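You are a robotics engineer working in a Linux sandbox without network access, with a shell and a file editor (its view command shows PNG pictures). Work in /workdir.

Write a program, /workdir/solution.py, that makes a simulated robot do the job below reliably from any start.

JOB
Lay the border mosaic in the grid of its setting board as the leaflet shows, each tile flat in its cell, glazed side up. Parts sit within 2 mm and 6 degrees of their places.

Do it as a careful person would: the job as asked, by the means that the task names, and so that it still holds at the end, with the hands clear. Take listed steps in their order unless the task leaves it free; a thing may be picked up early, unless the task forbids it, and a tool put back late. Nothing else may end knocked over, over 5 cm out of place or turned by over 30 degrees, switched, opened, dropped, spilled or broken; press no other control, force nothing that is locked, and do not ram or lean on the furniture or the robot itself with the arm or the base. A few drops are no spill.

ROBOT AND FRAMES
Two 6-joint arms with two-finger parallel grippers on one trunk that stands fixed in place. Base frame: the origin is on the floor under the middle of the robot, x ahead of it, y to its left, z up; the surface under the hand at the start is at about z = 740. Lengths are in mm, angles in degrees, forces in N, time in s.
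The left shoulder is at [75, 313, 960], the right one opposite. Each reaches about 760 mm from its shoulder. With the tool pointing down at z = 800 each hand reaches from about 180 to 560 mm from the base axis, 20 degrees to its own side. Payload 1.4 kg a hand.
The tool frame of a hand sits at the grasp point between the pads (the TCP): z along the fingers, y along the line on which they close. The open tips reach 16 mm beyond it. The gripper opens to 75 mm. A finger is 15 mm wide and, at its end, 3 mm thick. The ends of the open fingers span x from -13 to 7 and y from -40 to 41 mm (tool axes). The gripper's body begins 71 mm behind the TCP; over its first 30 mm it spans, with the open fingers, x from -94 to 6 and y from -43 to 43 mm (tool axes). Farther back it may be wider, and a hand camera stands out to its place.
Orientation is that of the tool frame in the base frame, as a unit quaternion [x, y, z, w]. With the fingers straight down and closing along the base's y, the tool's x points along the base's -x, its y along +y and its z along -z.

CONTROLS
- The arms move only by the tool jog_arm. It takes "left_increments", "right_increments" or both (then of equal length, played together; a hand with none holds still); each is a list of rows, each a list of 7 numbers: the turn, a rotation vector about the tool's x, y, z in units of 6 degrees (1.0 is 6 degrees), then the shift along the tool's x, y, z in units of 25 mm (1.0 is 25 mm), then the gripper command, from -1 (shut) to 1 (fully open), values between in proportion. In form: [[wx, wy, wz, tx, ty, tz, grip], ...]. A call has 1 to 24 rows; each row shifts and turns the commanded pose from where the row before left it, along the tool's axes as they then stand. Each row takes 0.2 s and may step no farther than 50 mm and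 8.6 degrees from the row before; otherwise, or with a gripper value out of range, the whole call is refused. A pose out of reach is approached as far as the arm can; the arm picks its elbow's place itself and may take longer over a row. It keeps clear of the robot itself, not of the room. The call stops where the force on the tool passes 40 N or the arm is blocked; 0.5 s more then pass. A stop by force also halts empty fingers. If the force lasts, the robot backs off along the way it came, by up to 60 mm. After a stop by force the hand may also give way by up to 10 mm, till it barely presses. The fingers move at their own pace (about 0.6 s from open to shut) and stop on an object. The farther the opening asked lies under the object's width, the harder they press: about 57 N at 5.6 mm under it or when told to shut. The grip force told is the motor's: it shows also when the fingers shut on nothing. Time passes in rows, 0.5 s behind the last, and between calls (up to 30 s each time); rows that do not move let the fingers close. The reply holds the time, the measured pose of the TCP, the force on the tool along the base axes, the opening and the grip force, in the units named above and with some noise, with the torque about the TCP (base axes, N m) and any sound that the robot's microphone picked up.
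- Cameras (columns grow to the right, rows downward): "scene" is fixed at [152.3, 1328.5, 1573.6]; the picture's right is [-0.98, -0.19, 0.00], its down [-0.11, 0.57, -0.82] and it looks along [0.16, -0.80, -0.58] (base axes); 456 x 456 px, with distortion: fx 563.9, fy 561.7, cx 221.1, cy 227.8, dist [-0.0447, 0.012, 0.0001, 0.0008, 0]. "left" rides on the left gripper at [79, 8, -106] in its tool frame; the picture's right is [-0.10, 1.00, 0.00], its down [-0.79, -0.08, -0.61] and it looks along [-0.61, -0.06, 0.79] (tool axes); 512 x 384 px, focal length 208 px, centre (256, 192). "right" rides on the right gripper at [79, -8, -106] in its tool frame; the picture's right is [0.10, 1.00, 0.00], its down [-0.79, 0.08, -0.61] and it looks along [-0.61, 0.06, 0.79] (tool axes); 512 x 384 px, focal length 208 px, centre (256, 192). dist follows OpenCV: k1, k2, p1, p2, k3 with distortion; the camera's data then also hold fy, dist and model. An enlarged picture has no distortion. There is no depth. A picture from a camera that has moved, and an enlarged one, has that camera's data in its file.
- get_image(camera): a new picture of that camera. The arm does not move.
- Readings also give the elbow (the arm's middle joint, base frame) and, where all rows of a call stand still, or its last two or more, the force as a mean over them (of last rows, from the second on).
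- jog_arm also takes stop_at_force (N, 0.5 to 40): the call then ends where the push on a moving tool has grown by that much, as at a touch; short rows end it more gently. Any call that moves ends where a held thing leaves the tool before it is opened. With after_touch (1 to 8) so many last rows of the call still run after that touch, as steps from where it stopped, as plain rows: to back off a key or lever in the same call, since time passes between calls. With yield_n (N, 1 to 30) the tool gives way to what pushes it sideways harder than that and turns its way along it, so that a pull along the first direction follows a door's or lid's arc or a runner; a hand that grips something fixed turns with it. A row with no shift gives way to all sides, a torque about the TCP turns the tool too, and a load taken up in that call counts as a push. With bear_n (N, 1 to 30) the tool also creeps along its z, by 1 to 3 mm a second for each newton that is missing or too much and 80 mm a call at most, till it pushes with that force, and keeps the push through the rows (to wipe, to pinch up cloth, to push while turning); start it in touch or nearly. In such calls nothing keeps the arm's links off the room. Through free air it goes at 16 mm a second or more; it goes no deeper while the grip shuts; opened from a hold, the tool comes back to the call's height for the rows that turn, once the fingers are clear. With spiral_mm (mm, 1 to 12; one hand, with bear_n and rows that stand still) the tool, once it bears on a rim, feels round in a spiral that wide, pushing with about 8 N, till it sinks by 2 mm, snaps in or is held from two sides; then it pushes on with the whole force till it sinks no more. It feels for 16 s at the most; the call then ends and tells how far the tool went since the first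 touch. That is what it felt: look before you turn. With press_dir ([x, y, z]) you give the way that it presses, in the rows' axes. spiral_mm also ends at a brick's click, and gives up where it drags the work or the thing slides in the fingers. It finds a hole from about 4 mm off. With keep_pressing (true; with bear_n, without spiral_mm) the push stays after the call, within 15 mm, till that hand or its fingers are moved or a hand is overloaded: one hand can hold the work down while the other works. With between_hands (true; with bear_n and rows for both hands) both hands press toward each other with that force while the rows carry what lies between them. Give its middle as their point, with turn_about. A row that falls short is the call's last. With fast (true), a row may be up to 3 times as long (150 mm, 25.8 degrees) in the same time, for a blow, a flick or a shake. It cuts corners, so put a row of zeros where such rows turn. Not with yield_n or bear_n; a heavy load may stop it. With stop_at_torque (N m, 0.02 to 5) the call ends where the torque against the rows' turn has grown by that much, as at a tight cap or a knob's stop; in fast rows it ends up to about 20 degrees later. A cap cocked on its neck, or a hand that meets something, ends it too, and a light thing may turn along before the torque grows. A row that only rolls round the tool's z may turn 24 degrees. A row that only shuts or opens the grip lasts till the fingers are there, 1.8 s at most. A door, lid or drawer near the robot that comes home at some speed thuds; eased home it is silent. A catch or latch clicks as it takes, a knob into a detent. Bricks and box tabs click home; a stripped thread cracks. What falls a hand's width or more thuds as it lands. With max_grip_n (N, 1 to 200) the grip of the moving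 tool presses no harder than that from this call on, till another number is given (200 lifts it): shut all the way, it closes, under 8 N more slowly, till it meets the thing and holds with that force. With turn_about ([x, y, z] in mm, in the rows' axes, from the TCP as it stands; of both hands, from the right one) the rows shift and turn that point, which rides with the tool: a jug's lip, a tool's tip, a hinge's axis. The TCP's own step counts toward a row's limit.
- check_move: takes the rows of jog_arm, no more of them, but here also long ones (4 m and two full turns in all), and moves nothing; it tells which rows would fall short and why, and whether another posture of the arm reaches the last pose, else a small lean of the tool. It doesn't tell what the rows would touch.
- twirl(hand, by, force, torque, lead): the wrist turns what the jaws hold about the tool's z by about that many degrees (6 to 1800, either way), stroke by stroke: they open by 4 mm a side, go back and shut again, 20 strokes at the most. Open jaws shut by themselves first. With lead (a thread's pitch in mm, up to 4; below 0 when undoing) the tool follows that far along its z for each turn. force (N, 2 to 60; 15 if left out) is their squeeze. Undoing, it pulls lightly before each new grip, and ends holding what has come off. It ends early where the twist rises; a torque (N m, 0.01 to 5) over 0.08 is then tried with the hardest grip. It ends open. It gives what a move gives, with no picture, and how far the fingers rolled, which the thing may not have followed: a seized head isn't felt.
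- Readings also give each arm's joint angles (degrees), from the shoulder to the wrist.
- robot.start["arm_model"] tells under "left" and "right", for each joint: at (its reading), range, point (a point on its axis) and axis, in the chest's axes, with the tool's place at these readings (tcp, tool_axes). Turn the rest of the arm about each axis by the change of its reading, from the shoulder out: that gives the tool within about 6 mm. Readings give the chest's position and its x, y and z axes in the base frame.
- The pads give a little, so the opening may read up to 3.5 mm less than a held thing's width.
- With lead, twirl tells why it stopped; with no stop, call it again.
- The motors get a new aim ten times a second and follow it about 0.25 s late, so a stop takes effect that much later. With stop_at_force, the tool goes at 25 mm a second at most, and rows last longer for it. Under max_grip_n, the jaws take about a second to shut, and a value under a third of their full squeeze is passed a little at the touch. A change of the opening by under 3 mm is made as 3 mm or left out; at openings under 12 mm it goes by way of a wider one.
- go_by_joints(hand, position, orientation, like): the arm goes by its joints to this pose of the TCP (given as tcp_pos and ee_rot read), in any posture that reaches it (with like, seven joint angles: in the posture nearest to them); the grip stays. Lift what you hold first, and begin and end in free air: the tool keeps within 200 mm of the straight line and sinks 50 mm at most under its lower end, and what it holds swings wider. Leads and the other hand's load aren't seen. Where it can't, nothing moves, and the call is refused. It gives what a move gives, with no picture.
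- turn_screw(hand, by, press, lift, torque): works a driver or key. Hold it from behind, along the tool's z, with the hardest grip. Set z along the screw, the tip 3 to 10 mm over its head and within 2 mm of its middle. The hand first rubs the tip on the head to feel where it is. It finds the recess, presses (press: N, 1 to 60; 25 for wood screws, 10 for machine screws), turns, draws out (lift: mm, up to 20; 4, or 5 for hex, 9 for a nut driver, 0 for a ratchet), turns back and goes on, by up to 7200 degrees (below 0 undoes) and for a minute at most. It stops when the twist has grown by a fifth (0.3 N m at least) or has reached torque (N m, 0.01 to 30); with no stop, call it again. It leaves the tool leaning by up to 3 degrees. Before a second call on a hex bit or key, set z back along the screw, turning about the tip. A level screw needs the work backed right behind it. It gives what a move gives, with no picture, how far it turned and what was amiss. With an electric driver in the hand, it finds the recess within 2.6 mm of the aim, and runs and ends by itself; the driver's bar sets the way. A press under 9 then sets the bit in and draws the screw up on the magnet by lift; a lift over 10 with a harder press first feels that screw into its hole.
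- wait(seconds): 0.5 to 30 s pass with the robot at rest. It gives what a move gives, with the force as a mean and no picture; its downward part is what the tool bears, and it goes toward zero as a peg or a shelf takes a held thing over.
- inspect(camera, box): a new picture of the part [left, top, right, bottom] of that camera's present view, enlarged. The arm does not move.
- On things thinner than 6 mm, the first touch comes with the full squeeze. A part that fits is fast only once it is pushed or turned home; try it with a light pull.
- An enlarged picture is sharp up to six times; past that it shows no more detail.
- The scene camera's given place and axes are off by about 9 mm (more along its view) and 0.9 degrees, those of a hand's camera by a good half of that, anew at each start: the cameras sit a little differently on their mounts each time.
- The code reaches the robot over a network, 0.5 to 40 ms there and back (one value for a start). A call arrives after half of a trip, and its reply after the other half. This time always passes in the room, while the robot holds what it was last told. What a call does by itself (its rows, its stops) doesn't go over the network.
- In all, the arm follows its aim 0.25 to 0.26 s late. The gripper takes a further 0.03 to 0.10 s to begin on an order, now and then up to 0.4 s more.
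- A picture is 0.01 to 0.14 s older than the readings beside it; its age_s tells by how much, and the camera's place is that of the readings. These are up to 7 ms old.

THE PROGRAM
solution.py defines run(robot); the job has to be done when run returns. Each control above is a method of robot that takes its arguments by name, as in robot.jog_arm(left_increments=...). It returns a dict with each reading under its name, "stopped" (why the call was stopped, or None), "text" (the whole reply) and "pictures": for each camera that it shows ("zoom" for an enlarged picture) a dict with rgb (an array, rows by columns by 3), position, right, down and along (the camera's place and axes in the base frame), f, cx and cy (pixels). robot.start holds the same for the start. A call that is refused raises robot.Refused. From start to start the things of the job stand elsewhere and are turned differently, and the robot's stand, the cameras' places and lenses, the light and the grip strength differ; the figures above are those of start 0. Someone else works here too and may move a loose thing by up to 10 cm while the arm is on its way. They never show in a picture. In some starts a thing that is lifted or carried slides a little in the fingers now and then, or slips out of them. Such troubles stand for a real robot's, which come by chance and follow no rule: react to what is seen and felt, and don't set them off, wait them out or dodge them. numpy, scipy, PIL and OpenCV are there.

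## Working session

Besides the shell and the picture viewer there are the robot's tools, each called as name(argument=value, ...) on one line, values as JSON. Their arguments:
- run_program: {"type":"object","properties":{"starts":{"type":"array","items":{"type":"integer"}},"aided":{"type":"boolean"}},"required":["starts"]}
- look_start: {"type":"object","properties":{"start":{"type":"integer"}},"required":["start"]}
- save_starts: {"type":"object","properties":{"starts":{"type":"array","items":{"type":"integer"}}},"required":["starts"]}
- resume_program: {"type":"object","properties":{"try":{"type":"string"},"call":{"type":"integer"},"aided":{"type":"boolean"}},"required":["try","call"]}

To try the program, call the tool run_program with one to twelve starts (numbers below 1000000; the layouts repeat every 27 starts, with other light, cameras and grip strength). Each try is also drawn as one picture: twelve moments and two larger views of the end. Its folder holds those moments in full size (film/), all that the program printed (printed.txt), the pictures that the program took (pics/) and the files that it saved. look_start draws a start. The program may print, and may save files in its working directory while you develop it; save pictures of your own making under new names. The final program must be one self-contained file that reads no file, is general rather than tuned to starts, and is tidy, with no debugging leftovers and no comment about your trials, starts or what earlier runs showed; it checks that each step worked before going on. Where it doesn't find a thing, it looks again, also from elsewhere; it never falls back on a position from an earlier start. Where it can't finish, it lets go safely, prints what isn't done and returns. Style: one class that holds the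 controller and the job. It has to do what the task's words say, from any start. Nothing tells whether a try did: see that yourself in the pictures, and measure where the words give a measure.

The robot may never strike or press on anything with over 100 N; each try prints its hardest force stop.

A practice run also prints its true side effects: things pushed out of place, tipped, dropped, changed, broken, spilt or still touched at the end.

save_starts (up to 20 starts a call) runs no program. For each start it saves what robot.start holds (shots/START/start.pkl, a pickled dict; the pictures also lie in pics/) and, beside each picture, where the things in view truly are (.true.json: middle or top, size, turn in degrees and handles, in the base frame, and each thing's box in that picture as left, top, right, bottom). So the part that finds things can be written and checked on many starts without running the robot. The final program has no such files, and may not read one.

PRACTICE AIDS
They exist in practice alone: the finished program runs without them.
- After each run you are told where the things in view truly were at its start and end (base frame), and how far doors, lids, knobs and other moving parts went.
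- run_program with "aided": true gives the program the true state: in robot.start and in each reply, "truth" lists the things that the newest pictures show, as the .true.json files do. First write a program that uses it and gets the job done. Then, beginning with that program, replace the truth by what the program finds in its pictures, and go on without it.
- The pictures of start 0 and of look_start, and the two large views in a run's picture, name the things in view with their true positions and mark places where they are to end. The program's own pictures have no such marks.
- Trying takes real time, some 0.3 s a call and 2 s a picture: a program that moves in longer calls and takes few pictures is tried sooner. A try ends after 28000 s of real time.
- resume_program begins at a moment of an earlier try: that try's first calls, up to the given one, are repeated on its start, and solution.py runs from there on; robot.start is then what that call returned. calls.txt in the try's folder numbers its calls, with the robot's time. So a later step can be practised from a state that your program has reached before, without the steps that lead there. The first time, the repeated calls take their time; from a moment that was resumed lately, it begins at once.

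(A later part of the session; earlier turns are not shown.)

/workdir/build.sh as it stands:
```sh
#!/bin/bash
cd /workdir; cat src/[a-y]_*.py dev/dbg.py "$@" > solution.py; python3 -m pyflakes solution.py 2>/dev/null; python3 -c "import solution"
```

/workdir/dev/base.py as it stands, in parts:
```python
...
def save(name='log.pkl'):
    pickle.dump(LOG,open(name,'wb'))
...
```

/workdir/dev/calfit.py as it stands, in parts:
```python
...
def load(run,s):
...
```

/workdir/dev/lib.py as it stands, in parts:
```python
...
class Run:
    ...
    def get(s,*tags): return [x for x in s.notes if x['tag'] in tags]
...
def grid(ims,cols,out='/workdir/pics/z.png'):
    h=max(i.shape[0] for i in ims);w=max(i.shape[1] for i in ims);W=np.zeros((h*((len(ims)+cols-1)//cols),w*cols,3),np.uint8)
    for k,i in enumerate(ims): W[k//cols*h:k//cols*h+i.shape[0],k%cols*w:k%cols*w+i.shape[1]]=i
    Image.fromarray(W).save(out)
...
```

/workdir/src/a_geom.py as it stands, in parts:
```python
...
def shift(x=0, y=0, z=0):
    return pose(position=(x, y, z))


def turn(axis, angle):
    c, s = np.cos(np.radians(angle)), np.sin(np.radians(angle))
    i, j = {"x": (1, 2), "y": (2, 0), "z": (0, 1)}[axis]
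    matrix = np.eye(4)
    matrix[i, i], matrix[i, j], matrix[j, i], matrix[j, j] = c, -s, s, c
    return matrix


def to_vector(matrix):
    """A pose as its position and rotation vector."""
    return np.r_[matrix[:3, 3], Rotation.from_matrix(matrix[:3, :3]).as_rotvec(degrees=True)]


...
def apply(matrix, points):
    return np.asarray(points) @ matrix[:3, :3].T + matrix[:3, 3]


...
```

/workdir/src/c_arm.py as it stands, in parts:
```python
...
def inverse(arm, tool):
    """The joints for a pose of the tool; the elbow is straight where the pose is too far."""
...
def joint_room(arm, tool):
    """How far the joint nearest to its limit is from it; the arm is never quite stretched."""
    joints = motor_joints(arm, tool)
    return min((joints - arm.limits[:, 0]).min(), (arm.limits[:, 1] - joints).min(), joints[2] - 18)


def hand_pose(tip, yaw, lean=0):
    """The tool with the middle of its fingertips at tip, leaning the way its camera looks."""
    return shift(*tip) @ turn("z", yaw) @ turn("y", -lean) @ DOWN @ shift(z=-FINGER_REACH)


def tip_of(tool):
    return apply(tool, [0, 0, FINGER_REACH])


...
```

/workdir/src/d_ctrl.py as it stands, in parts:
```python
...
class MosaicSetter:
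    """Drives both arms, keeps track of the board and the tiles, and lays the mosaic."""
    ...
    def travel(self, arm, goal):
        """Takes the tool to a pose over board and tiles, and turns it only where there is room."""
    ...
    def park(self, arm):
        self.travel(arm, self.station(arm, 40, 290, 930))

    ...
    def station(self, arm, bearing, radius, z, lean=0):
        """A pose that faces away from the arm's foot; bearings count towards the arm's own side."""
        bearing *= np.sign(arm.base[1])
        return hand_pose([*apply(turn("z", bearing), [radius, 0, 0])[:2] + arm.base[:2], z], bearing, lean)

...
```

```bash
cd /workdir; cat dev/dbg.py dev/lib.py dev/e12.py; grep -v "line up\|ribs \|match" runs/012_start4/log.txt | cut -c1-220 | head -150
```

```text
import pickle, time, builtins
np.set_printoptions(precision=2,suppress=True,linewidth=200)
NOTES=[];TRUTH={}
class Spy:
    def __init__(s,r): s.r=r;s.start=r.start;s.Refused=r.Refused;s.n=0;s.t=0;s.last=None;s.truth=r.start.get('truth')
    def __getattr__(s,name):
        def f(**k):
            s.n+=1;r=getattr(s.r,name)(**k);s.t=r.get('time_s',s.t);s.last=r
            if r.get('truth'): s.truth=r['truth']
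            if r.get('stopped') or 'short by' in r.get('text','') or 'sound' in r.get('text','').lower(): log('  !',name,r.get('stopped'),r['text'][-250:].replace('\n',' | '))
            NOTES.append(dict(tag='call',n=s.n,name=name,args=k,reply={a:b for a,b in r.items() if a!='pictures'}))
            return r
        return f
SPY=None;LINES=[]
def log(*a):
    LINES.append(f'{SPY.n:4d} {SPY.t:6.1f} '+' '.join(f'{x:.2f}' if isinstance(x,float) else str(x) for x in a))
def _pack(b):
    if isinstance(b,Record) and hasattr(b,'rgb'): return dict(n=b.n,side=b.arm.side,f=b.f,centre=b.centre,read=b.read,width=b.width,errors=b.arm.errors.copy(),eye=b.eye)
    if isinstance(b,Record) and hasattr(b,'rings'): return b.name
    if isinstance(b,list): return [_pack(x) for x in b]
    return b
def note(tag,**k): NOTES.append(dict(tag=tag,n=SPY.n,**{a:_pack(b) for a,b in k.items()}))
_snap=MosaicSetter.snap
def snap(self,*a,**k):
    v=_snap(self,*a,**k);v.n=SPY.n;return v
MosaicSetter.snap=snap
def run(robot):
    global SPY
    SPY=Spy(robot);t=time.time();c=time.process_time()
    try: main(SPY)
    except Exception:
        import traceback;log(traceback.format_exc());print(traceback.format_exc()[-600:])
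    finally:
        st={a:b for a,b in robot.start.items() if a!='pictures'};st['pictures']={a:{k:v for k,v in b.items() if k!='rgb'} for a,b in robot.start['pictures'].items()}
        pickle.dump(dict(start=st,notes=NOTES),open('notes.pkl','wb'));open('log.txt','w').write('\n'.join(LINES)+'\n')
        print('calls',SPY.n,'sim',SPY.t,'real',round(time.time()-t),'cpu',round(time.process_time()-c))
import glob,pickle,json,time,sys
for f in sorted(glob.glob('/workdir/src/[a-c]_*.py')): exec(compile(open(f).read(),f,'exec'))
np.set_printoptions(precision=2,suppress=True,linewidth=200)
def mkview(c): return Record(rgb=c['rgb'].astype(np.float32),f=c['f'],centre=np.array([c['cx'],c['cy']]),read=camera_pose(c))
from PIL import Image
class Run:
    def __init__(s,name):
        s.dir=glob.glob(f'/workdir/runs/{name}')[0];d=pickle.load(open(s.dir+'/notes.pkl','rb'));s.start=d['start'];s.notes=d['notes']
        fs=sorted([f for f in glob.glob(s.dir+'/pics/*.png') if not f.split('/')[-1].startswith('000')],key=lambda f:int(f.split('/')[-1].split('_')[0]))
        s.file=dict(zip([x['n'] for x in s.notes if x['tag']=='call' and x['name'] in('get_image','inspect')],fs))
        s.arms={k:make_arm(s.start,k) for k in('left','right')}
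    def get(s,*tags): return [x for x in s.notes if x['tag'] in tags]
    def view(s,x):
        d=x['view'] if 'view' in x else x
        v=Record(**d,rgb=np.array(Image.open(s.file[d['n']]).convert('RGB')).astype(np.float32),arm=s.arms[d['side']]);v.arm.errors=v.errors;v.blocked=gripper_mask(v,.5 if v.f>210 else 2);return v
def bright(rgb,k=1):
    im=(255*(np.clip(rgb,0,255)/255)**.7).astype(np.uint8)
    return im if k==1 else cv2.resize(im,None,fx=k,fy=k,interpolation=cv2.INTER_CUBIC if k>1 else cv2.INTER_AREA)
def grid(ims,cols,out='/workdir/pics/z.png'):
    h=max(i.shape[0] for i in ims);w=max(i.shape[1] for i in ims);W=np.zeros((h*((len(ims)+cols-1)//cols),w*cols,3),np.uint8)
    for k,i in enumerate(ims): W[k//cols*h:k//cols*h+i.shape[0],k%cols*w:k%cols*w+i.shape[1]]=i
    Image.fromarray(W).save(out)
def label(im,t,y=14): cv2.putText(im,str(t),(3,y),0,.5,(255,255,0),1,cv2.LINE_AA);return im
def draw_tile(im,v,kind,seen,k=1,col=(255,0,0)):
    P,D,H=tile_edges(kind,v,seen)
    for p,d,h in zip(P,D,H):
        a,b=(project(v,apply(seen,[p-d*h*.5,p+d*h*.5]))*k-.5)*16
        cv2.line(im,tuple(int(x) for x in a),tuple(int(x) for x in b),col,1,cv2.LINE_AA,4)
    return im
PAL=dict(table=(0,110,0),board=(120,100,100),rib=(255,100,0),white=(255,255,255),yellow=(255,255,0),blue=(0,80,255),grey=(0,255,255),black=(0,0,0))
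def paint(m):
    im=np.full(m['table'].shape+(3,),(255,0,255),np.uint8)
    for k in m: im[m[k]]=PAL.get(k,(150,75,0))
    return im
K={k.name:k for k in KINDS}
def main(robot):
    m=MosaicSetter(robot);m.prepare()
    # spoil some releases on purpose, to try the check and the rub
    _ready=m.ready;OFF=iter([(2.2,0,0),(0,0,0),(0,2.0,0),(-2,0,0),(0,0,6),(0,0,0),(2,0,0),(0,-2,0)]+[(0,0,0)]*30)
    _lay=m.lay
    def lay(tile,way):
        o=next(OFF);log('offset',o);true=way.target
        w=Record(grasp=way.grasp,cell=way.cell,target=way.target@shift(o[0],o[1])@turn('z',o[2]))
        _lay(tile,w)
    m.lay=lay
    for kind,places in STEPS[:3]:
        for k in range(len(places)*3+1):
            if all(c.tile is not None for c in m.cells if c.kind is kind): break
            try: m.advance(kind)
            except Trouble as t:
                log('TROUBLE',t);m.make_safe()
    m.look_at(m.layer,m.board[:3,3],0)
  46   51.1 calibrated [ -0.73   0.03   0.53  -0.22  -0.29  -4.95   0.2   -1.82 -10.08  -0.39  -0.08   0.41] [ 1.    1.06 -0.97  2.07 -4.86  2.36 -2.26  1.97  1.49 -0.14  0.29  0.06] [354.52  96.72 761.71  -0.    -0.   -
  70   79.0 survey [2, 4, 3, 2, 5, 4]
  72   81.4 TILE lozenge [346.51 454.23  77.61] moved [ 0.84 -0.37] (3.5, 0, 36)
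  72   81.4 offset (2.2, 0, 0)
  75   82.9    locate [ 1.84 -3.39 -3.44  0.09 -0.6  -1.24] 0.52
  81   88.7    gripped 35.10 of 36.02 [ 0.49 -0.42 -0.79 -0.08 -0.1   0.13]
  83   93.8    load [-0.05 -0.31 -1.04] [-0.17 -0.54  0.5 ] 0.48
 117  115.1    load [-0.22 -0.13  0.23] [ 0.1  -0.32  0.03] 0.51
 117  115.1    RELEASE 3 [ 0.1  -0.5   4.93 -0.46 -0.14  0.14]
 125  121.6 LAID lozenge [ 1.    0.29 -1.69  0.51 -0.73  0.18] [-1.4  -1.41 -1.97 -1.96] 0.49
 128  128.3 TILE lozenge [ 529.22 -120.58  116.41] moved [0.5  4.37] None
 128  128.3 FERRY right 20 [484.26  65.59 116.41]
 131  131.6    locate [ 4.57 -4.64 -5.72 -0.47 -0.21 -2.26] 0.50
 135  136.0    gripped 35.10 of 36.02 [ 0.56 -0.37  0.13  0.5   0.02  0.11]
 142  150.0 TILE lozenge [483.56  64.74 116.41] moved [-0.69 -0.86] (3.5, 0, 36)
 142  150.0 offset (0, 0, 0)
 145  151.7    locate [ 1.2  -2.54 -1.93 -0.01 -0.33  0.27] 0.47
 149  155.9    gripped 35.40 of 36.02 [ 0.01  0.23  2.04 -0.3   0.06  0.32]
 152  163.1    load [-0.26 -0.25 -1.81] [1.16 1.91 0.07] 0.54
 167  171.6    load [ 0.21 -0.01 -0.25] [ 0.13  0.21 -0.08] 0.56
 167  171.6    RELEASE 1 [0.17 0.54 7.66 0.22 0.1  0.14]
 175  178.1 LAID lozenge [-0.12  0.35 -0.52  0.14  0.69 -0.46] [-0.78 -0.44 -0.25 -0.59] 0.55
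 177  180.5 TILE white corner [211.85 189.44 -77.02] moved [-2.83  0.75] (3.5, 0, 30)
 177  180.5 offset (0, 2.0, 0)
 178  183.4   ! jog_arm None  angles: [-40.7, 12.9, 0.0, 97.1, 67.7, 85.3, 2.4] | right_elbow: [120.2, -351.9, 1217.0] | left joints allow a turn about the tool's z of: [20.0, -160.0] | chest position: [-0.2, -0.1, 960.0
 178  183.4 TROUBLE the way was blocked
 180  186.2 TILE white corner [212.25 190.01 -77.02] moved [0.4  0.57] (3.5, 0, 30)
 180  186.2 offset (-2, 0, 0)
 181  188.9   ! jog_arm None  angles: [-40.7, 12.9, 0.0, 97.1, 67.7, 85.3, 2.4] | right_elbow: [120.1, -350.9, 1217.0] | left joints allow a turn about the tool's z of: [20.0, -160.0] | chest position: [-0.2, -0.1, 960.0
 181  188.9 TROUBLE the way was blocked
 183  192.0 TROUBLE a white corner is out of reach
 185  193.6 TROUBLE a white corner is out of reach
 187  195.2 TROUBLE a white corner is out of reach
 189  196.7 TROUBLE a white corner is out of reach
 191  198.4 TROUBLE a white corner is out of reach
 193  199.9 TROUBLE a white corner is out of reach
 195  201.5 TROUBLE a white corner is out of reach
 197  203.0 TROUBLE a white corner is out of reach
 199  204.6 TROUBLE a white corner is out of reach
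 201  206.2 TROUBLE a white corner is out of reach
 203  207.8 TROUBLE a white corner is out of reach
 205  212.4 TILE yellow corner [ 303.18  369.08 -113.14] moved [ 0.3  -0.21] (3.5, 0, 30)
 205  212.4 offset (0, 0, 6)
 208  214.2    locate [ 0.35  0.01  0.25 -0.17  0.07  0.64] 0.43
 212  218.4    gripped 29.70 of 30.50 [-0.35  0.15 -0.17  0.14  0.15 -0.15]
 214  223.5    load [ 0.15  0.74 -1.37] [-0.02  0.43  1.2 ] 0.50
 283  267.1    load [-0.66 -0.34 -2.79] [ 1.44 -6.38 -1.41] 0.44
 283  267.1    RELEASE 7 [-0.74  0.67  7.87  1.27  6.3   1.36]
 291  273.6 LAID yellow corner [ 1.9  -4.23  5.42 -1.04  0.66  4.8 ] [5.72 5.58 5.04 5.45] 0.23
 292  275.0    SEAT [-4.91 -0.54  0.  ] [ 2.01 -4.91  0.  ]
 293  276.7    rub from [340.08 195.71 774.79] |right_elbow: [120.1, -350.9, 1217.0]|left joints allow a turn about the tool's z of: [150.0, -90.0]|chest position: [-0.2, -0.1, 960.0]|chest axes: [[1.0, 0.0, 0.0], [0.0, 
 294  278.6    rub to [339.   194.86 773.99] [3.8, 0.5, 7.6]
 301  284.1 LAID yellow corner [ 4.99 -7.53  5.85  7.17 -6.27  8.57] [3.86 5.24 8.78 4.82] 0.27
 302  285.5    SEAT [-3.61 -1.8   0.  ] [ 5.55 -8.32  0.  ]
 303  287.2    rub from [347.19 197.28 773.82] t_elbow: [120.1, -350.9, 1217.0]|left joints allow a turn about the tool's z of: [240.0, 0.0]|chest position: [-0.3, -0.1, 960.0]|chest axes: [[1.0, 0.0, 0.0001], [0.0, 1.0,
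 304  290.1    rub to [343.6  192.98 774.09] [2.5, 1.3, 3.6]
 311  295.7 LAID yellow corner [ 4.28 -9.13  3.17  0.22  0.23  4.51] [3.1  3.05 3.18 3.31] 0.54
 312  296.9    SEAT [-2.11 -1.43  0.  ] [ 4.48 -9.4   0.  ]
 313  298.9    rub from [345.01 198.84 774.09] elbow: [120.1, -350.9, 1217.0]|left joints allow a turn about the tool's z of: [150.0, -90.0]|chest position: [-0.2, -0.1, 960.0]|chest axes: [[1.0, 0.0, 0.0001], [0.0, 1.0,
 314  301.8    rub to [341.55 196.83 774.49] [3.1, 0.9, 5.6]
 321  307.2 LAID yellow corner [ 2.07 -6.74  3.11 -0.16 -0.18  2.62] [3.17 3.2  3.11 3.01] 0.55
 322  308.5    SEAT [-2.   -1.01  0.  ] [ 2.15 -6.89  0.  ]
 323  310.2    rub from [341.95 197.69 773.83] t_elbow: [120.1, -350.9, 1217.0]|left joints allow a turn about the tool's z of: [240.0, 0.0]|chest position: [-0.2, -0.1, 960.0]|chest axes: [[1.0, 0.0, 0.0001], [0.0, 1.0,
 324  312.5    rub to [340.16 195.79 773.73] [1.7, 1.0, 6.6]
 331  317.9 LAID yellow corner [ 1.41 -6.07  3.36  0.13  0.09  2.86] [3.32 3.3  3.37 3.42] 0.57
 332  319.5    SEAT [-2.78 -0.52  0.  ] [ 1.46 -6.3   0.  ]
 333  321.2    rub from [343.19 196.93 774.17] |right_elbow: [120.1, -350.9, 1217.0]|left joints allow a turn about the tool's z of: [150.0, -90.0]|chest position: [-0.2, -0.1, 960.0]|chest axes: [[1.0, 0.0, 0.0], [0.0, 
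 334  323.4    rub to [341.3  195.86 774.24] [3.3, 0.0, 7.9]
 337  327.3 TILE yellow corner [ 210.03  382.58 -179.37] moved [-0.33 -0.23] None
 337  327.3 TROUBLE a yellow corner is out of reach
 339  328.9 TILE yellow corner [ 210.45  381.97 -179.37] moved [ 0.43 -0.61] None
 339  328.9 TROUBLE a yellow corner is out of reach
 341  330.6 TILE yellow corner [ 210.04  382.04 -179.37] moved [-0.41  0.07] None
 341  330.6 TROUBLE a yellow corner is out of reach
 343  332.2 TILE yellow corner [ 210.09  381.65 -179.37] moved [ 0.04 -0.39] None
 343  332.2 TROUBLE a yellow corner is out of reach
 345  333.8 TILE yellow corner [ 209.26  382.06 -179.37] moved [-0.82  0.41] None
 345  333.8 TROUBLE a yellow corner is out of reach
 347  335.4 TILE yellow corner [ 209.81  382.01 -179.37] moved [ 0.55 -0.05] None
 347  335.4 TROUBLE a yellow corner is out of reach
 349  337.1 TILE yellow corner [ 208.24  382.15 -179.37] moved [-1.57  0.14] None
 349  337.1 TROUBLE a yellow corner is out of reach
 351  338.6 TILE yellow corner [ 208.4   382.35 -179.37] moved [0.16 0.21] None
 351  338.6 TROUBLE a yellow corner is out of reach
 353  340.3 TILE yellow corner [ 210.29  382.54 -179.37] moved [1.89 0.19] None
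 353  340.3 TROUBLE a yellow corner is out of reach
 355  341.9 TILE yellow corner [ 210.12  382.   -179.37] moved [-0.17 -0.54] None
 355  341.9 TROUBLE a yellow corner is out of reach
 357  343.5 TILE yellow corner [ 210.05  381.57 -179.37] moved [-0.07 -0.43] None
 357  343.5 TROUBLE a yellow corner is out of reach
 359  345.1 TILE yellow corner [ 209.91  382.52 -179.37] moved [-0.13  0.95] None
 359  345.1 TROUBLE a yellow corner is out of reach
```

```bash
cd /workdir; ls runs/012_start4 | head; cat > /tmp/q.py <<'E'
exec(open('dev/lib.py').read())
R=Run('012_start4')
for x in R.get('call'):
    if x['n'] in (178,): print(x['args']); print(x['reply']['text'])
m=R.get('map')[0]
for k,p in m['tiles']: print(k,to_vector(p)[[0,1,5]])
print(to_vector(m['board']))
E
python3 /tmp/q.py; cat runs/012_start4/printed.txt | head -60; ls shots; ls shots/4 shots/4/pics
```

```text
calls.txt
film
film.png
log.txt
notes.pkl
pics
printed.txt
solution.py
{'left_increments': [[2.140036926928246e-05, -1.5092046336359124e-05, -1.813872090732073e-08, -1.5929136500740497, -0.17856130277370993, 0.0009020975849807656, 0.23999999999993138], [2.1402874731144027e-05, -1.5079667768927375e-05, -1.8109151506481447e-08, -1.5936737324214345, -0.17202593524143367, 0.0009514015612421644, 0.23999999999993138], [0.0044083944166142764, -0.009027536937767124, 1.3845871313793656, 0.014416486696231913, 0.018545343662397046, 0.5320228917934583, 0.23999999999993138], [0.0033657105319239156, -0.009464424280812159, 1.38459032754508, 0.01749919641987617, 0.016418183539767598, 0.5319992289476523, 0.23999999999993138], [0.002281219686982451, -0.009783608229986595, 1.3845933817441898, 0.020253338884257347, 0.01380371505060566, 0.5319746756546965, 0.23999999999993138], [0.001167830526968364, -0.00998125218719097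, 1.3845962939758385, 0.02260467587516757, 0.010754041892232636, 0.5319492590955542, 0.23999999999993138], [3.8787434185400205e-05, -0.010054881509555717, 1.3845990642393817, 0.024487322185584616, 0.007332248858565435, 0.5319230067019953, 0.23999999999993138], [0.0004098589587860199, -0.0012092882814037395, -4.940256214254239e-06, 1.4037398243378374, -1.0153640267703985, -0.007131600860375329, 0.23999999999993138], [0.0004306925266221499, -0.0012020259818944863, -4.940256213801981e-06, 1.4081789114316718, -1.0091181940102205, -0.0072314567359899225, 0.23999999999993138], [4.141223244161769e-18, 1.2399732718523243e-22, 6.748222819528334e-17, -0.006349496677710818, -0.004529005125170897, 1.3719135791303734, 0.23999999999993138]]}
time_s: 183.4
left_tcp_pos: [223.6, 185.5, 808.5]
left_ee_rot: [0.583, 0.813, 0.001, 0.004]
left_contact_force: [1.7, -1.4, -1.3]
left_moment: [0.0, -0.03, 0.03]
left_width: 45.9
left_grasp_force: 0.0
left_joint angles: [41.5, 6.8, 0.0, 140.3, 32.5, 90.2, -29.8]
left_elbow: [97.9, 266.1, 1222.1]
left hand out of reach, approached as far as the arm can: row 10 (row 10: the arm would meet the robot's body; short by 35.0 mm and 0.0 degrees)
right_tcp_pos: [293.8, -481.0, 948.7]
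right_ee_rot: [0.366, 0.929, 0.032, 0.032]
right_contact_force: [0.7, -0.5, -0.6]
right_moment: [-0.03, -0.01, 0.02]
right_width: 46.2
right_grasp_force: 0.0
right_joint angles: [-40.7, 12.9, 0.0, 97.1, 67.7, 85.3, 2.4]
right_elbow: [120.2, -351.9, 1217.0]
left joints allow a turn about the tool's z of: [20.0, -160.0]
chest position: [-0.2, -0.1, 960.0]
chest axes: [[1.0, 0.0, 0.0], [0.0, 1.0, 0.0], [0.0, 0.0, 1.0]]
white corner [214.68 188.69 -77.02]
narrow bar [ 601.95 -363.21   13.64]
wide bar [ 553.14 -251.74  127.28]
lozenge [ 528.72 -124.96  116.41]
narrow bar [ 433.26 -232.43  109.14]
narrow bar [ 390.64 -347.27   22.74]
pencil [218.33  77.18  64.97]
white corner [ 286.78 -155.23  -95.08]
white corner [ 253.47 -345.66  -83.04]
yellow corner [ 232.34 -242.49  -28.85]
pencil [506.2   24.59  23.82]
narrow bar [571.55 390.56 163.71]
pencil [509.36 219.69 114.78]
narrow bar [ 430.95 -205.81  109.14]
pencil [441.71 237.54  88.8 ]
yellow corner [ 300.67  369.66 -113.14]
white corner [ 422.63  395.01 -107.12]
lozenge [345.66 454.6   77.61]
yellow corner [ 222.33  461.92 -131.21]
wide bar [221.67 563.5   79.  ]
[354.52  96.72 761.71  -0.    -0.   -90.5 ]
calls 361 sim 349.1 real 500 cpu 38
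0
1
10
11
12
13
2
3
4
5
6
7
8
9
shots/4:
pics
start.pkl

shots/4/pics:
000_left.json
000_left.png
000_left.true.json
000_right.json
000_right.png
000_right.true.json
000_scene.json
000_scene.png
000_scene.true.json
```

```bash
cd /workdir; python3 - <<'E'
import json
for c in ('scene','left','right'):
    d=json.load(open(f'shots/4/pics/000_{c}.true.json'))
    if c=='scene':
        for t in (d if isinstance(d,list) else d.get('things',d)): print(t)
E
ls runs/012_start4/film
```

```text
{'name': 'wide bar tile', 'centre': [556.0, -240.0, 745.0], 'size': [24.0, 64.0, 11.0], 'yaw': 125.0, 'tilt': 0, 'foot_top_z': [740.0, 751.0], 'box': [220, 163, 241, 171]}
{'name': 'lozenge tile', 'centre': [534.0, -109.0, 745.0], 'size': [44.0, 62.0, 11.0], 'yaw': -65.0, 'tilt': 0, 'foot_top_z': [740.0, 751.0], 'box': [203, 183, 224, 194]}
{'name': 'narrow bar tile', 'centre': [572.0, 396.0, 745.0], 'size': [16.0, 64.0, 11.0], 'yaw': 166.0, 'tilt': 0, 'foot_top_z': [740.0, 751.0], 'box': [65, 274, 92, 292]}
{'name': 'narrow bar tile', 'centre': [606.0, -353.0, 745.0], 'size': [16.0, 64.0, 11.0], 'yaw': 13.0, 'tilt': 0, 'foot_top_z': [740.0, 751.0], 'box': [230, 142, 241, 154]}
{'name': 'corner tile', 'centre': [293.0, -145.0, 745.0], 'size': [34.0, 30.0, 11.0], 'yaw': 86.0, 'tilt': 0, 'foot_top_z': [740.0, 751.0]}
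{'name': 'corner tile', 'centre': [260.0, -331.0, 745.0], 'size': [34.0, 30.0, 11.0], 'yaw': 96.0, 'tilt': 0, 'foot_top_z': [740.0, 751.0], 'box': [330, 175, 342, 185]}
{'name': 'corner tile', 'centre': [304.0, 371.0, 745.0], 'size': [34.0, 30.0, 11.0], 'yaw': -112.0, 'tilt': 0, 'foot_top_z': [740.0, 751.0], 'box': [169, 312, 190, 325]}
{'name': 'corner tile', 'centre': [230.0, 463.0, 745.0], 'size': [34.0, 30.0, 11.0], 'yaw': -129.0, 'tilt': 0, 'foot_top_z': [740.0, 751.0], 'box': [172, 353, 192, 369]}
{'name': 'pencil tile', 'centre': [514.0, 222.0, 747.0], 'size': [138.0, 12.0, 14.0], 'yaw': -63.0, 'tilt': 0, 'foot_top_z': [740.0, 754.0], 'box': [137, 234, 154, 272]}
{'name': 'pencil tile', 'centre': [221.0, 76.0, 747.0], 'size': [138.0, 12.0, 14.0], 'yaw': 67.0, 'tilt': 0, 'foot_top_z': [740.0, 754.0], 'box': [255, 258, 274, 272]}
{'name': 'wide bar tile', 'centre': [225.0, 559.0, 745.0], 'size': [24.0, 64.0, 11.0], 'yaw': -99.0, 'tilt': 0, 'foot_top_z': [740.0, 751.0], 'box': [137, 383, 171, 412]}
{'name': 'lozenge tile', 'centre': [349.0, 452.0, 745.0], 'size': [44.0, 62.0, 11.0], 'yaw': 77.0, 'tilt': 0, 'foot_top_z': [740.0, 751.0], 'box': [129, 327, 148, 345]}
{'name': 'narrow bar tile', 'centre': [440.0, -219.0, 745.0], 'size': [16.0, 64.0, 11.0], 'yaw': 108.0, 'tilt': 0, 'foot_top_z': [740.0, 751.0], 'box': [250, 176, 271, 184]}
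{'name': 'narrow bar tile', 'centre': [401.0, -332.0, 745.0], 'size': [16.0, 64.0, 11.0], 'yaw': 22.0, 'tilt': 0, 'foot_top_z': [740.0, 751.0]}
{'name': 'corner tile', 'centre': [431.0, 397.0, 745.0], 'size': [34.0, 30.0, 11.0], 'yaw': 73.0, 'tilt': 0, 'foot_top_z': [740.0, 751.0], 'box': [122, 298, 136, 314]}
{'name': 'corner tile', 'centre': [217.0, 195.0, 745.0], 'size': [34.0, 30.0, 11.0], 'yaw': 105.0, 'tilt': 0, 'foot_top_z': [740.0, 751.0], 'box': [251, 280, 257, 288]}
00_0s.png
01_25s.png
02_45s.png
03_68s.png
04_86s.png
05_111s.png
06_133s.png
07_170s.png
08_203s.png
09_251s.png
10_296s.png
11_349s.png
```

View /workdir/runs/012_start4/film.png

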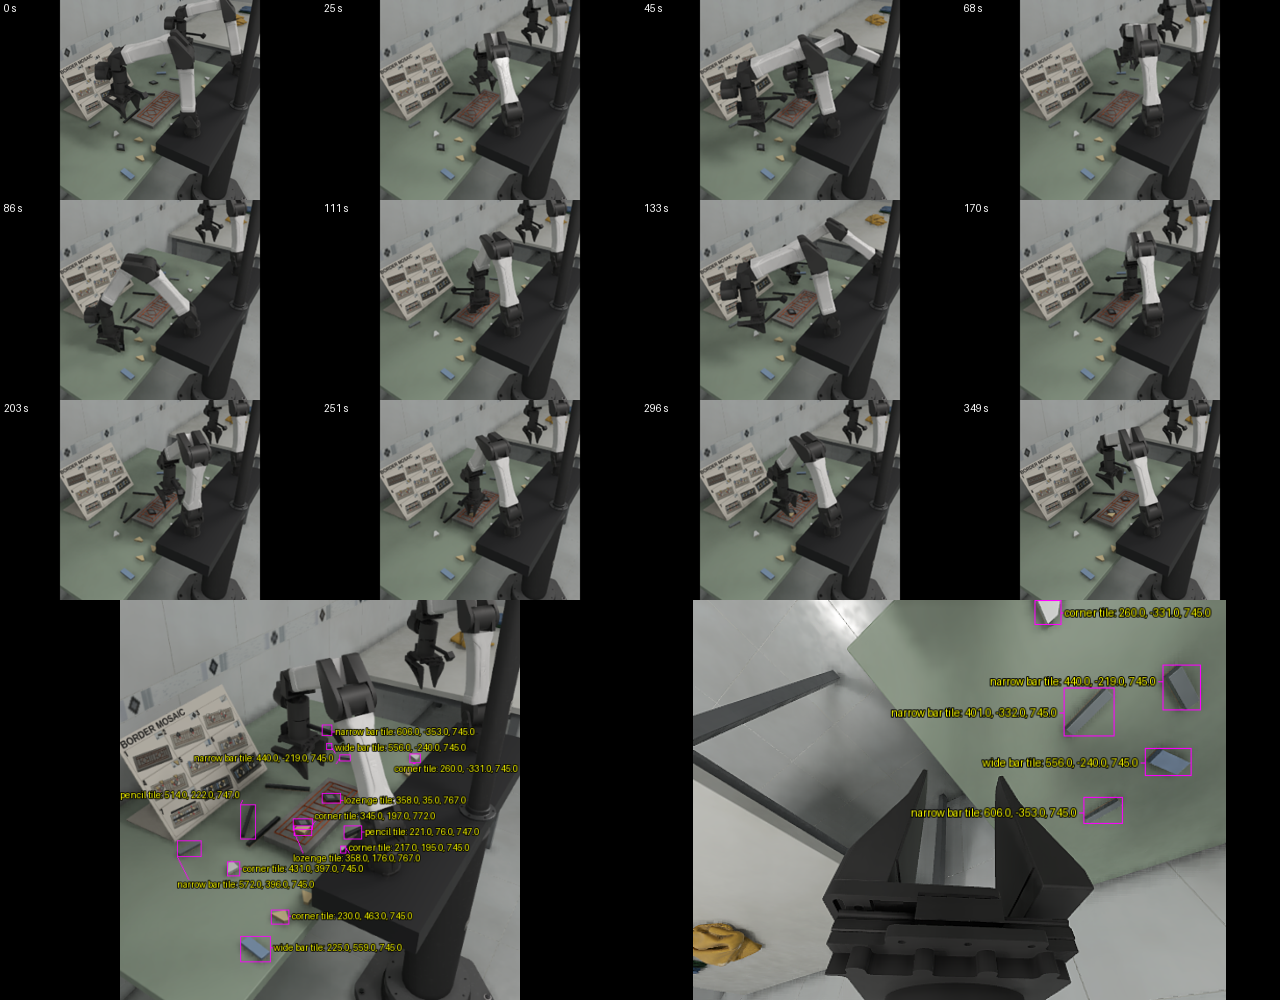

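```bash
cd /workdir; cat > dev/e13.py <<'E'
def main(robot):
    m=MosaicSetter(robot);arm=m.arms[0];rng=np.random.default_rng(0);out=[]
    m.park(m.arms[1]);m.travel(arm,m.station(arm,0,330,900))
    def check(*goals):
        p=[arm.read,*goals];rows=[[*(v[3:]/6).tolist(),*(v[:3]/25).tolist(),0.3] for v in (to_vector(inv(a)@b) for a,b in zip(p,p[1:]))]
        r=robot.check_move(left_increments=rows);return r
    n=0
    while n<700:
        b=rng.uniform(-75,75);r=rng.uniform(110,330);tip=arm.base+apply(turn('z',b),[r,0,0]);tip[2]=rng.choice([745,770])
        if tip[0]>290 or (tip[0]<170 and abs(tip[1])<440): continue
        roll=rng.uniform(-115,115);lean=rng.choice([0,0,0,-10,10,20,-20,-30]);rad=rng.choice([0,0,0,-15,-30,-45])
        if rad: goal=hand_pose(tip,b,rad)@turn('z',roll)
        else: goal=hand_pose(tip,b+roll,lean)
        if joint_room(arm,goal)<1: continue
        out_=apply(turn('z',b),[330-r,0,0])
        rep=check(shift(*out_[:2],100)@goal,shift(*out_[:2],0)@goal,goal)
        if n<3: print(rep)
        out.append((goal,rep['text']));n+=1
    pickle.dump(out,open('probe.pkl','wb'))
E
./build.sh dev/e13.py
```

```text
(no output)
```

run_program(starts=[4])

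```text
start 4: the program ran to its end; ended at 8 s after 702 calls; force stops 0; side effects: none; picture: runs/013_start4/film.png
truly, at the start (base frame, mm): wide bar tile middle [556.0, -240.0, 745.0], turned 125.0 degrees; lozenge tile middle [534.0, -109.0, 745.0], turned -65.0 degrees; narrow bar tile middle [572.0, 396.0, 745.0], turned 166.0 degrees; narrow bar tile middle [606.0, -353.0, 745.0], turned 13.0 degrees; corner tile middle [293.0, -145.0, 745.0], turned 86.0 degrees; corner tile middle [260.0, -331.0, 745.0], turned 96.0 degrees; corner tile middle [304.0, 371.0, 745.0], turned -112.0 degrees; corner tile middle [230.0, 463.0, 745.0], turned -129.0 degrees; pencil tile middle [514.0, 222.0, 747.0], turned -63.0 degrees; pencil tile middle [221.0, 76.0, 747.0], turned 67.0 degrees; wide bar tile middle [225.0, 559.0, 745.0], turned -99.0 degrees; lozenge tile middle [349.0, 452.0, 745.0], turned 77.0 degrees; narrow bar tile middle [440.0, -219.0, 745.0], turned 108.0 degrees; narrow bar tile middle [401.0, -332.0, 745.0], turned 22.0 degrees; corner tile middle [431.0, 397.0, 745.0], turned 73.0 degrees; corner tile middle [217.0, 195.0, 745.0], turned 105.0 degrees
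truly, at the end (base frame, mm): wide bar tile middle [556.0, -240.0, 745.0], turned 125.0 degrees; lozenge tile middle [534.0, -109.0, 745.0], turned -65.0 degrees; narrow bar tile middle [572.0, 396.0, 745.0], turned 166.0 degrees; narrow bar tile middle [606.0, -353.0, 745.0], turned 13.0 degrees; corner tile middle [293.0, -145.0, 745.0], turned 86.0 degrees; corner tile middle [260.0, -331.0, 745.0], turned 96.0 degrees; corner tile middle [304.0, 371.0, 745.0], turned -112.0 degrees; corner tile middle [230.0, 463.0, 745.0], turned -129.0 degrees; pencil tile middle [514.0, 222.0, 747.0], turned -63.0 degrees; pencil tile middle [221.0, 76.0, 747.0], turned 67.0 degrees; wide bar tile middle [225.0, 559.0, 745.0], turned -99.0 degrees; lozenge tile middle [349.0, 452.0, 745.0], turned 77.0 degrees; narrow bar tile middle [440.0, -219.0, 745.0], turned 108.0 degrees; narrow bar tile middle [401.0, -332.0, 745.0], turned 22.0 degrees; corner tile middle [431.0, 397.0, 745.0], turned 73.0 degrees; corner tile middle [217.0, 195.0, 745.0], turned 105.0 degrees
{'stopped': None, 'text': 'every row is in reach', 'every row is in reach': '', 'pictures': {}}
{'stopped': None, 'text': 'every row is in reach', 'every row is in reach': '', 'pictures': {}}
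{'stopped': None, 'text': 'every row is in reach', 'every row is in reach': '', 'pictures': {}}
calls 702 sim 3.9 real 138 cpu 1
```

```bash
cd /workdir; cat > dev/t13.py <<'E'
exec(open('dev/lib.py').read())
import re,collections
R=Run('013_start4');arm=R.arms['left']
P=pickle.load(open('runs/013_start4/probe.pkl','rb'))
c=collections.Counter(re.sub(r'[-\d.]+','#',t) for g,t in P)
for k,v in c.most_common(8): print(v,k)
print(arm.limits,arm.base)
rows=[]
for g,t in P:
    bad='row 3' in t
    tip=tip_of(g);q=inverse(arm,g)
    cam=apply(g,[79,8,-106]);body=apply(g,[-94,0,-85]);wr=apply(g,arm.wrist)
    rows.append([bad,'body' in t,*tip,*cam,*body,*wr,*q])
rows=np.array(rows,float);np.save('/tmp/rows.npy',rows)
import matplotlib;matplotlib.use('Agg');import matplotlib.pyplot as plt
f,a=plt.subplots(1,4,figsize=(16,8))
for ax,k,n in zip(a,(2,5,8,11),('tip','cam','body','wrist')):
    ax.scatter(rows[:,k],rows[:,k+1],c=np.where(rows[:,0]>0,'r','g'),s=8);ax.set_title(n);ax.set_aspect('equal');ax.grid()
plt.tight_layout();plt.savefig('pics/z.png',dpi=80)
E
python3 dev/t13.py
```

```text
320 every row is in reach
78 left hand would fall short: row # (row #: the arm would meet the robot's body; short by # mm and # degrees; no clear posture reaches the last pose from here; it does with the tool turned by [#, #, #] degrees about the base axes)
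71 left hand would fall short: row #, #, # (row #: joint # at its end (# is at the shoulder); short by # mm and # degrees; another posture of the arm reaches the last pose)
69 left hand would fall short: row # (row #: joint # at its end (# is at the shoulder); short by # mm and # degrees; another posture of the arm reaches the last pose)
67 left hand would fall short: row # (row #: the arm would meet the robot's body; short by # mm and # degrees; no clear posture reaches the last pose from here)
50 left hand would fall short: row #, # (row #: joint # at its end (# is at the shoulder); short by # mm and # degrees; another posture of the arm reaches the last pose)
14 left hand would fall short: row #, # (row #: the arm would meet the robot's body; short by # mm and # degrees; no clear posture reaches the last pose from here)
8 left hand would fall short: row #, #, # (row #: joint # at its end (# is at the shoulder); short by # mm and # degrees; no clear posture reaches the last pose from here)
[[-173.  148.]
 [ -88.  118.]
 [   2.  175.]
 [ -88.   88.]
 [ -88.   88.]
 [-118.  118.]] [ 59.8 299.9 919.1]Traceback (most recent call last):
  File "/workdir/dev/t13.py", line 15, in <module>
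    import matplotlib;matplotlib.use('Agg');import matplotlib.pyplot as plt
    ^^^^^^^^^^^^^^^^^
ModuleNotFoundError: No module named 'matplotlib'
```

View /workdir/pics/z.png

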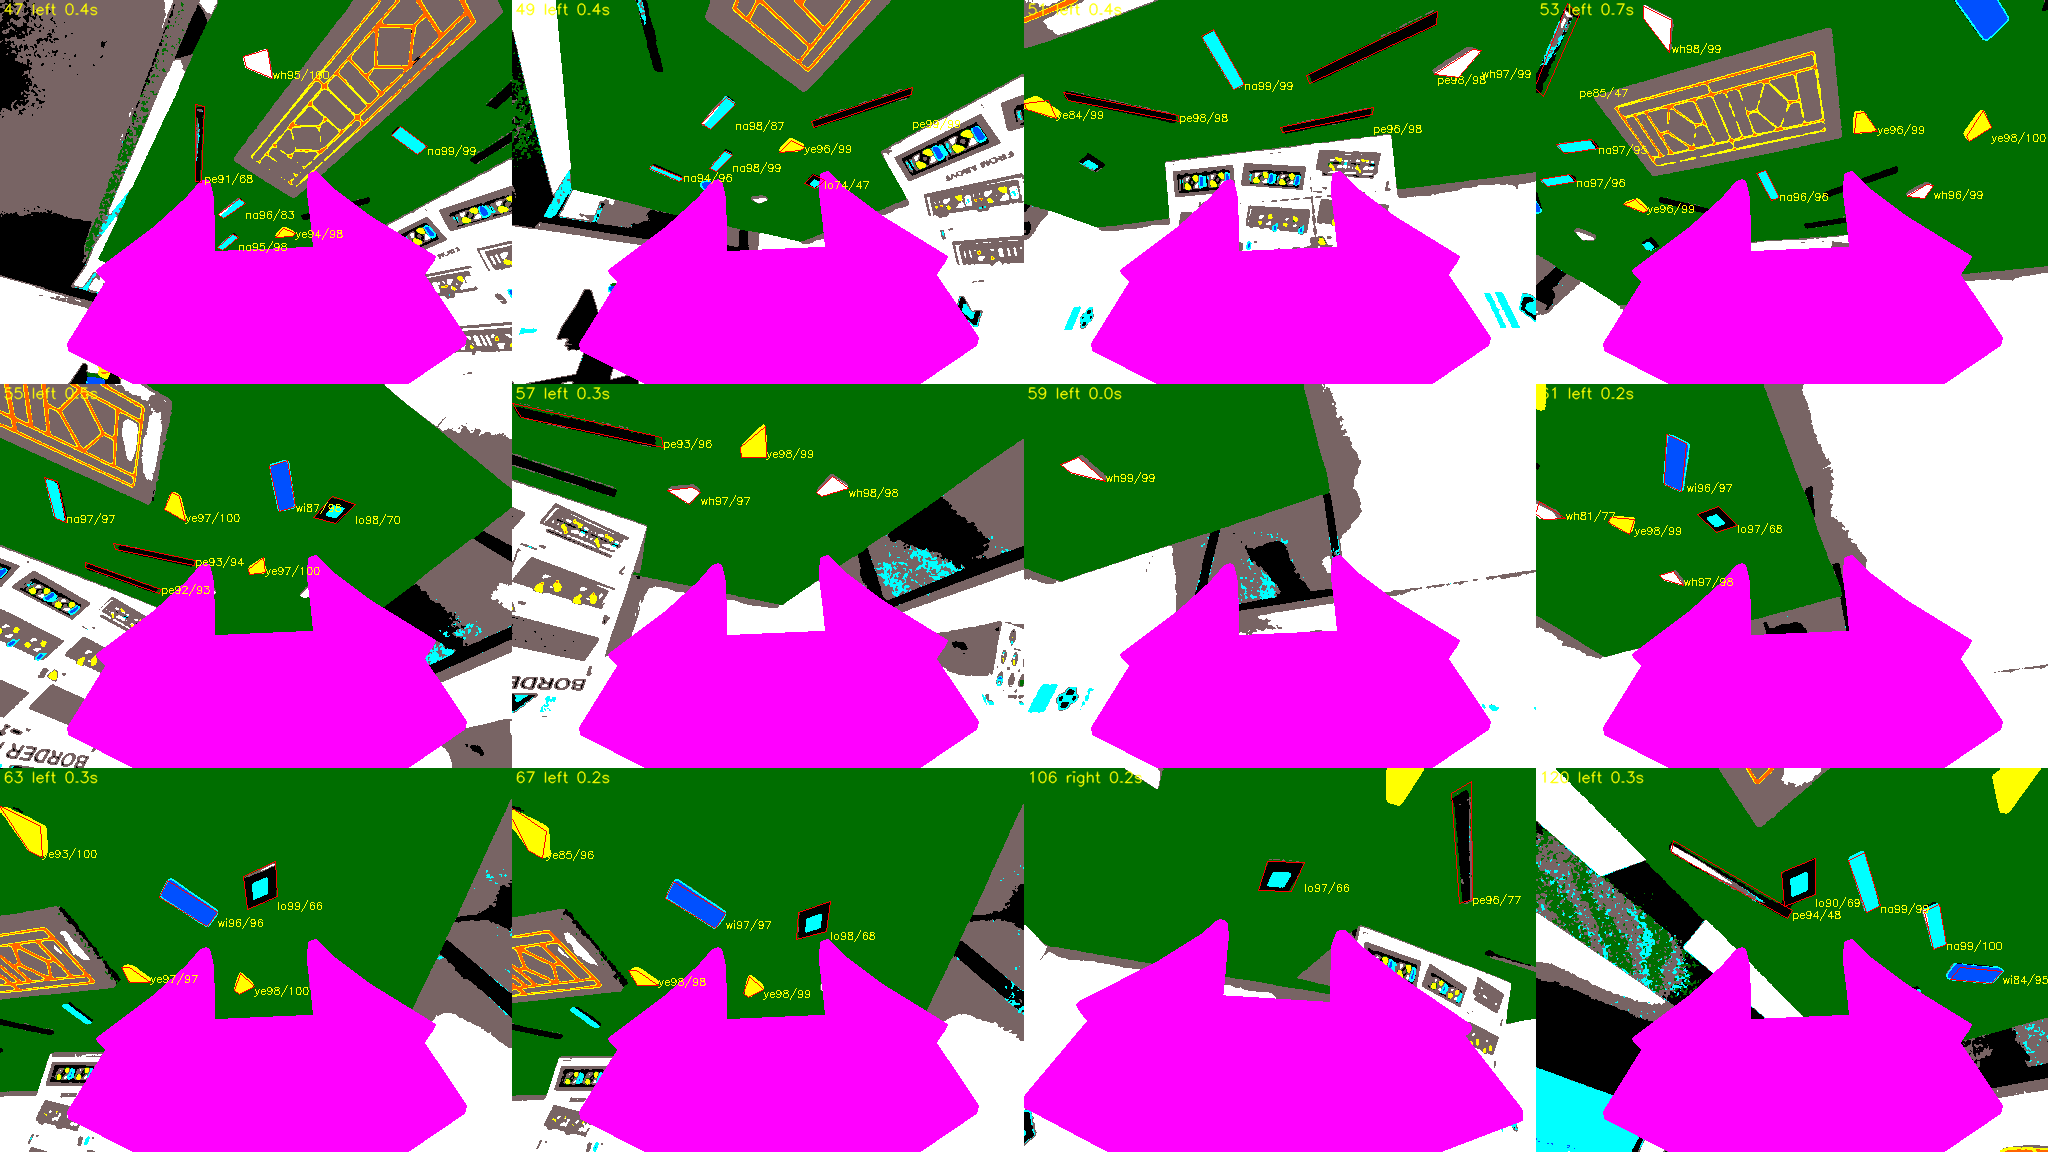

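```bash
cd /workdir; cat > dev/t13.py <<'E'
exec(open('dev/lib.py').read())
import re,collections
R=Run('013_start4');arm=R.arms['left']
P=pickle.load(open('runs/013_start4/probe.pkl','rb'))
rows=[]
for g,t in P:
    if 'joint' in t: continue
    tip=tip_of(g);q=inverse(arm,g)
    cam=apply(g,[79,8,-106]);body=apply(g,[-94,0,-85]);wr=apply(g,arm.wrist)
    rows.append(['body' in t,*tip,*cam,*body,*wr,*q])
rows=np.array(rows,float);ims=[]
for k,n in zip((1,4,7,10),('tip','cam','body','wrist')):
    im=np.full((800,400,3),255,np.uint8)
    for x in range(0,401,50): cv2.line(im,(x,0),(x,800),(200,200,200));cv2.putText(im,str(x),(x,790),0,.4,(0,0,0))
    for y in range(0,800,50): cv2.line(im,(0,y),(400,y),(200,200,200));cv2.putText(im,str(700-y),(0,y),0,.4,(0,0,0))
    for r in rows: cv2.circle(im,(int(r[k]),int(700-r[k+1])),2,(255,0,0) if r[0] else (0,160,0),-1)
    cv2.putText(im,n,(200,20),0,.6,(0,0,255));ims.append(im)
grid(ims,4)
print([t for g,t in P if 'joint' in t][:6])
E
python3 dev/t13.py
```

```text
['left hand would fall short: row 1, 2, 3 (row 1: joint 4 at its end (1 is at the shoulder); short by 72.0 mm and 36.0 degrees; another posture of the arm reaches the last pose)', 'left hand would fall short: row 1, 2 (row 1: joint 4 at its end (1 is at the shoulder); short by 44.0 mm and 5.0 degrees; another posture of the arm reaches the last pose)', 'left hand would fall short: row 1 (row 1: joint 4 at its end (1 is at the shoulder); short by 17.0 mm and 6.0 degrees; another posture of the arm reaches the last pose)', 'left hand would fall short: row 1 (row 1: joint 4 at its end (1 is at the shoulder); short by 24.0 mm and 3.0 degrees; another posture of the arm reaches the last pose)', 'left hand would fall short: row 1, 2, 3 (row 1: joint 6 at its end (1 is at the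 shoulder); short by 194.0 mm and 89.0 degrees; another posture of the arm reaches the last pose)', 'left hand would fall short: row 1, 2 (row 1: joint 4 at its end (1 is at the shoulder); short by 57.0 mm and 23.0 degrees; another posture of the arm reaches the last pose)']
```

View /workdir/pics/z.png

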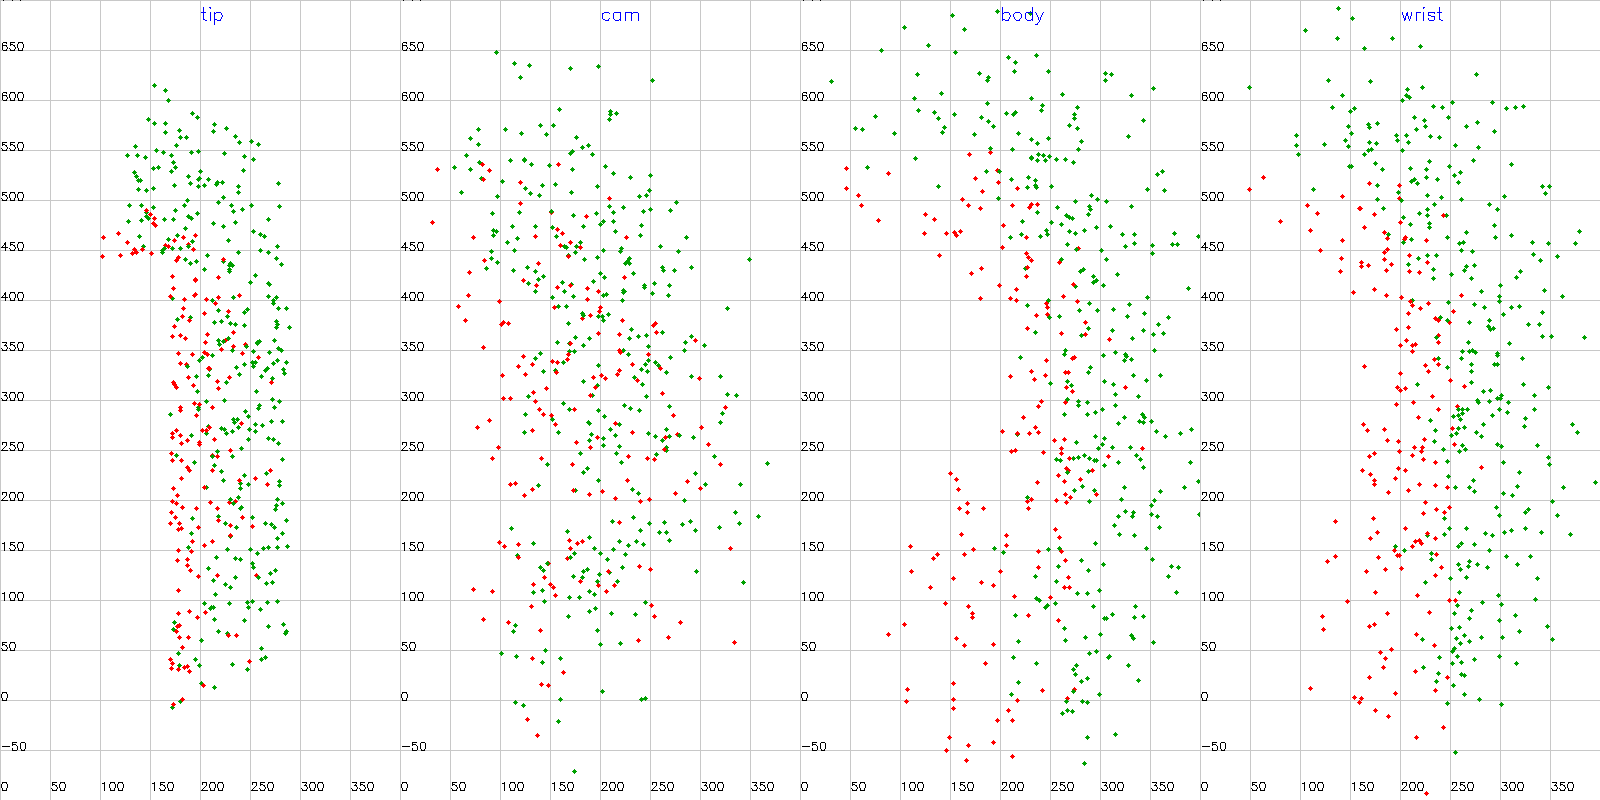

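```bash
cd /workdir; cat > dev/t14.py <<'E'
exec(open('dev/lib.py').read())
from scipy.optimize import differential_evolution
R=Run('013_start4');arm=R.arms['left']
P=[(g,'body' in t) for g,t in pickle.load(open('runs/013_start4/probe.pkl','rb')) if 'joint' not in t]
G=np.array([g for g,b in P]);B=np.array([b for g,b in P]);print(len(B),B.sum(),arm.wrist)
def dist(p):
    X,Y,Z0,Z1,x0,x1,y1,z0,z1,r=p
    pts=np.array(list(product((x0,x1),np.linspace(-y1,y1,3),np.linspace(z0,z1,5))))
    ax=np.array([[arm.wrist[0],0,z] for z in np.linspace(-71,-230,8)])
    def sd(pts):
        W=np.einsum('nij,kj->nki',G[:,:3,:3],pts)+G[:,None,:3,3]
        d=np.stack([W[...,0]-X,abs(W[...,1])-Y,np.maximum(Z0-W[...,2],W[...,2]-Z1)],-1)
        return (norm(np.maximum(d,0),axis=-1)+np.minimum(d.max(-1),0)).min(1)
    return np.minimum(sd(pts),sd(ax)-r)
def cost(p):
    d=dist(p);return np.logaddexp(0,np.where(B,d,-d)/2).sum()
r=differential_evolution(cost,[(130,230),(400,480),(780,880),(870,930),(-110,-40),(-30,30),(40,110),(-110,-60),(-160,-90),(10,70)],seed=0,maxiter=80,popsize=10,tol=1e-3)
d=dist(r.x);print(r.x,r.fun,((d<0)!=B).sum(),np.sort(d[B])[-8:],np.sort(d[~B])[:8])
E
time python3 dev/t14.py
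```

```text
486 166 [ -43.93    0.01 -166.33]
[ 171.54  454.02  880.    898.   -100.49   16.1    46.07  -87.82 -156.73   27.04] 124.06073406676929 36 [ 1.01  3.48  3.92 10.98 11.34 12.76 22.22 43.96] [-7.24 -6.96 -6.96 -5.62 -3.68 -3.57 -3.28 -3.28]
real	0m59.198s
user	0m56.900s
sys	0m4.300s
```

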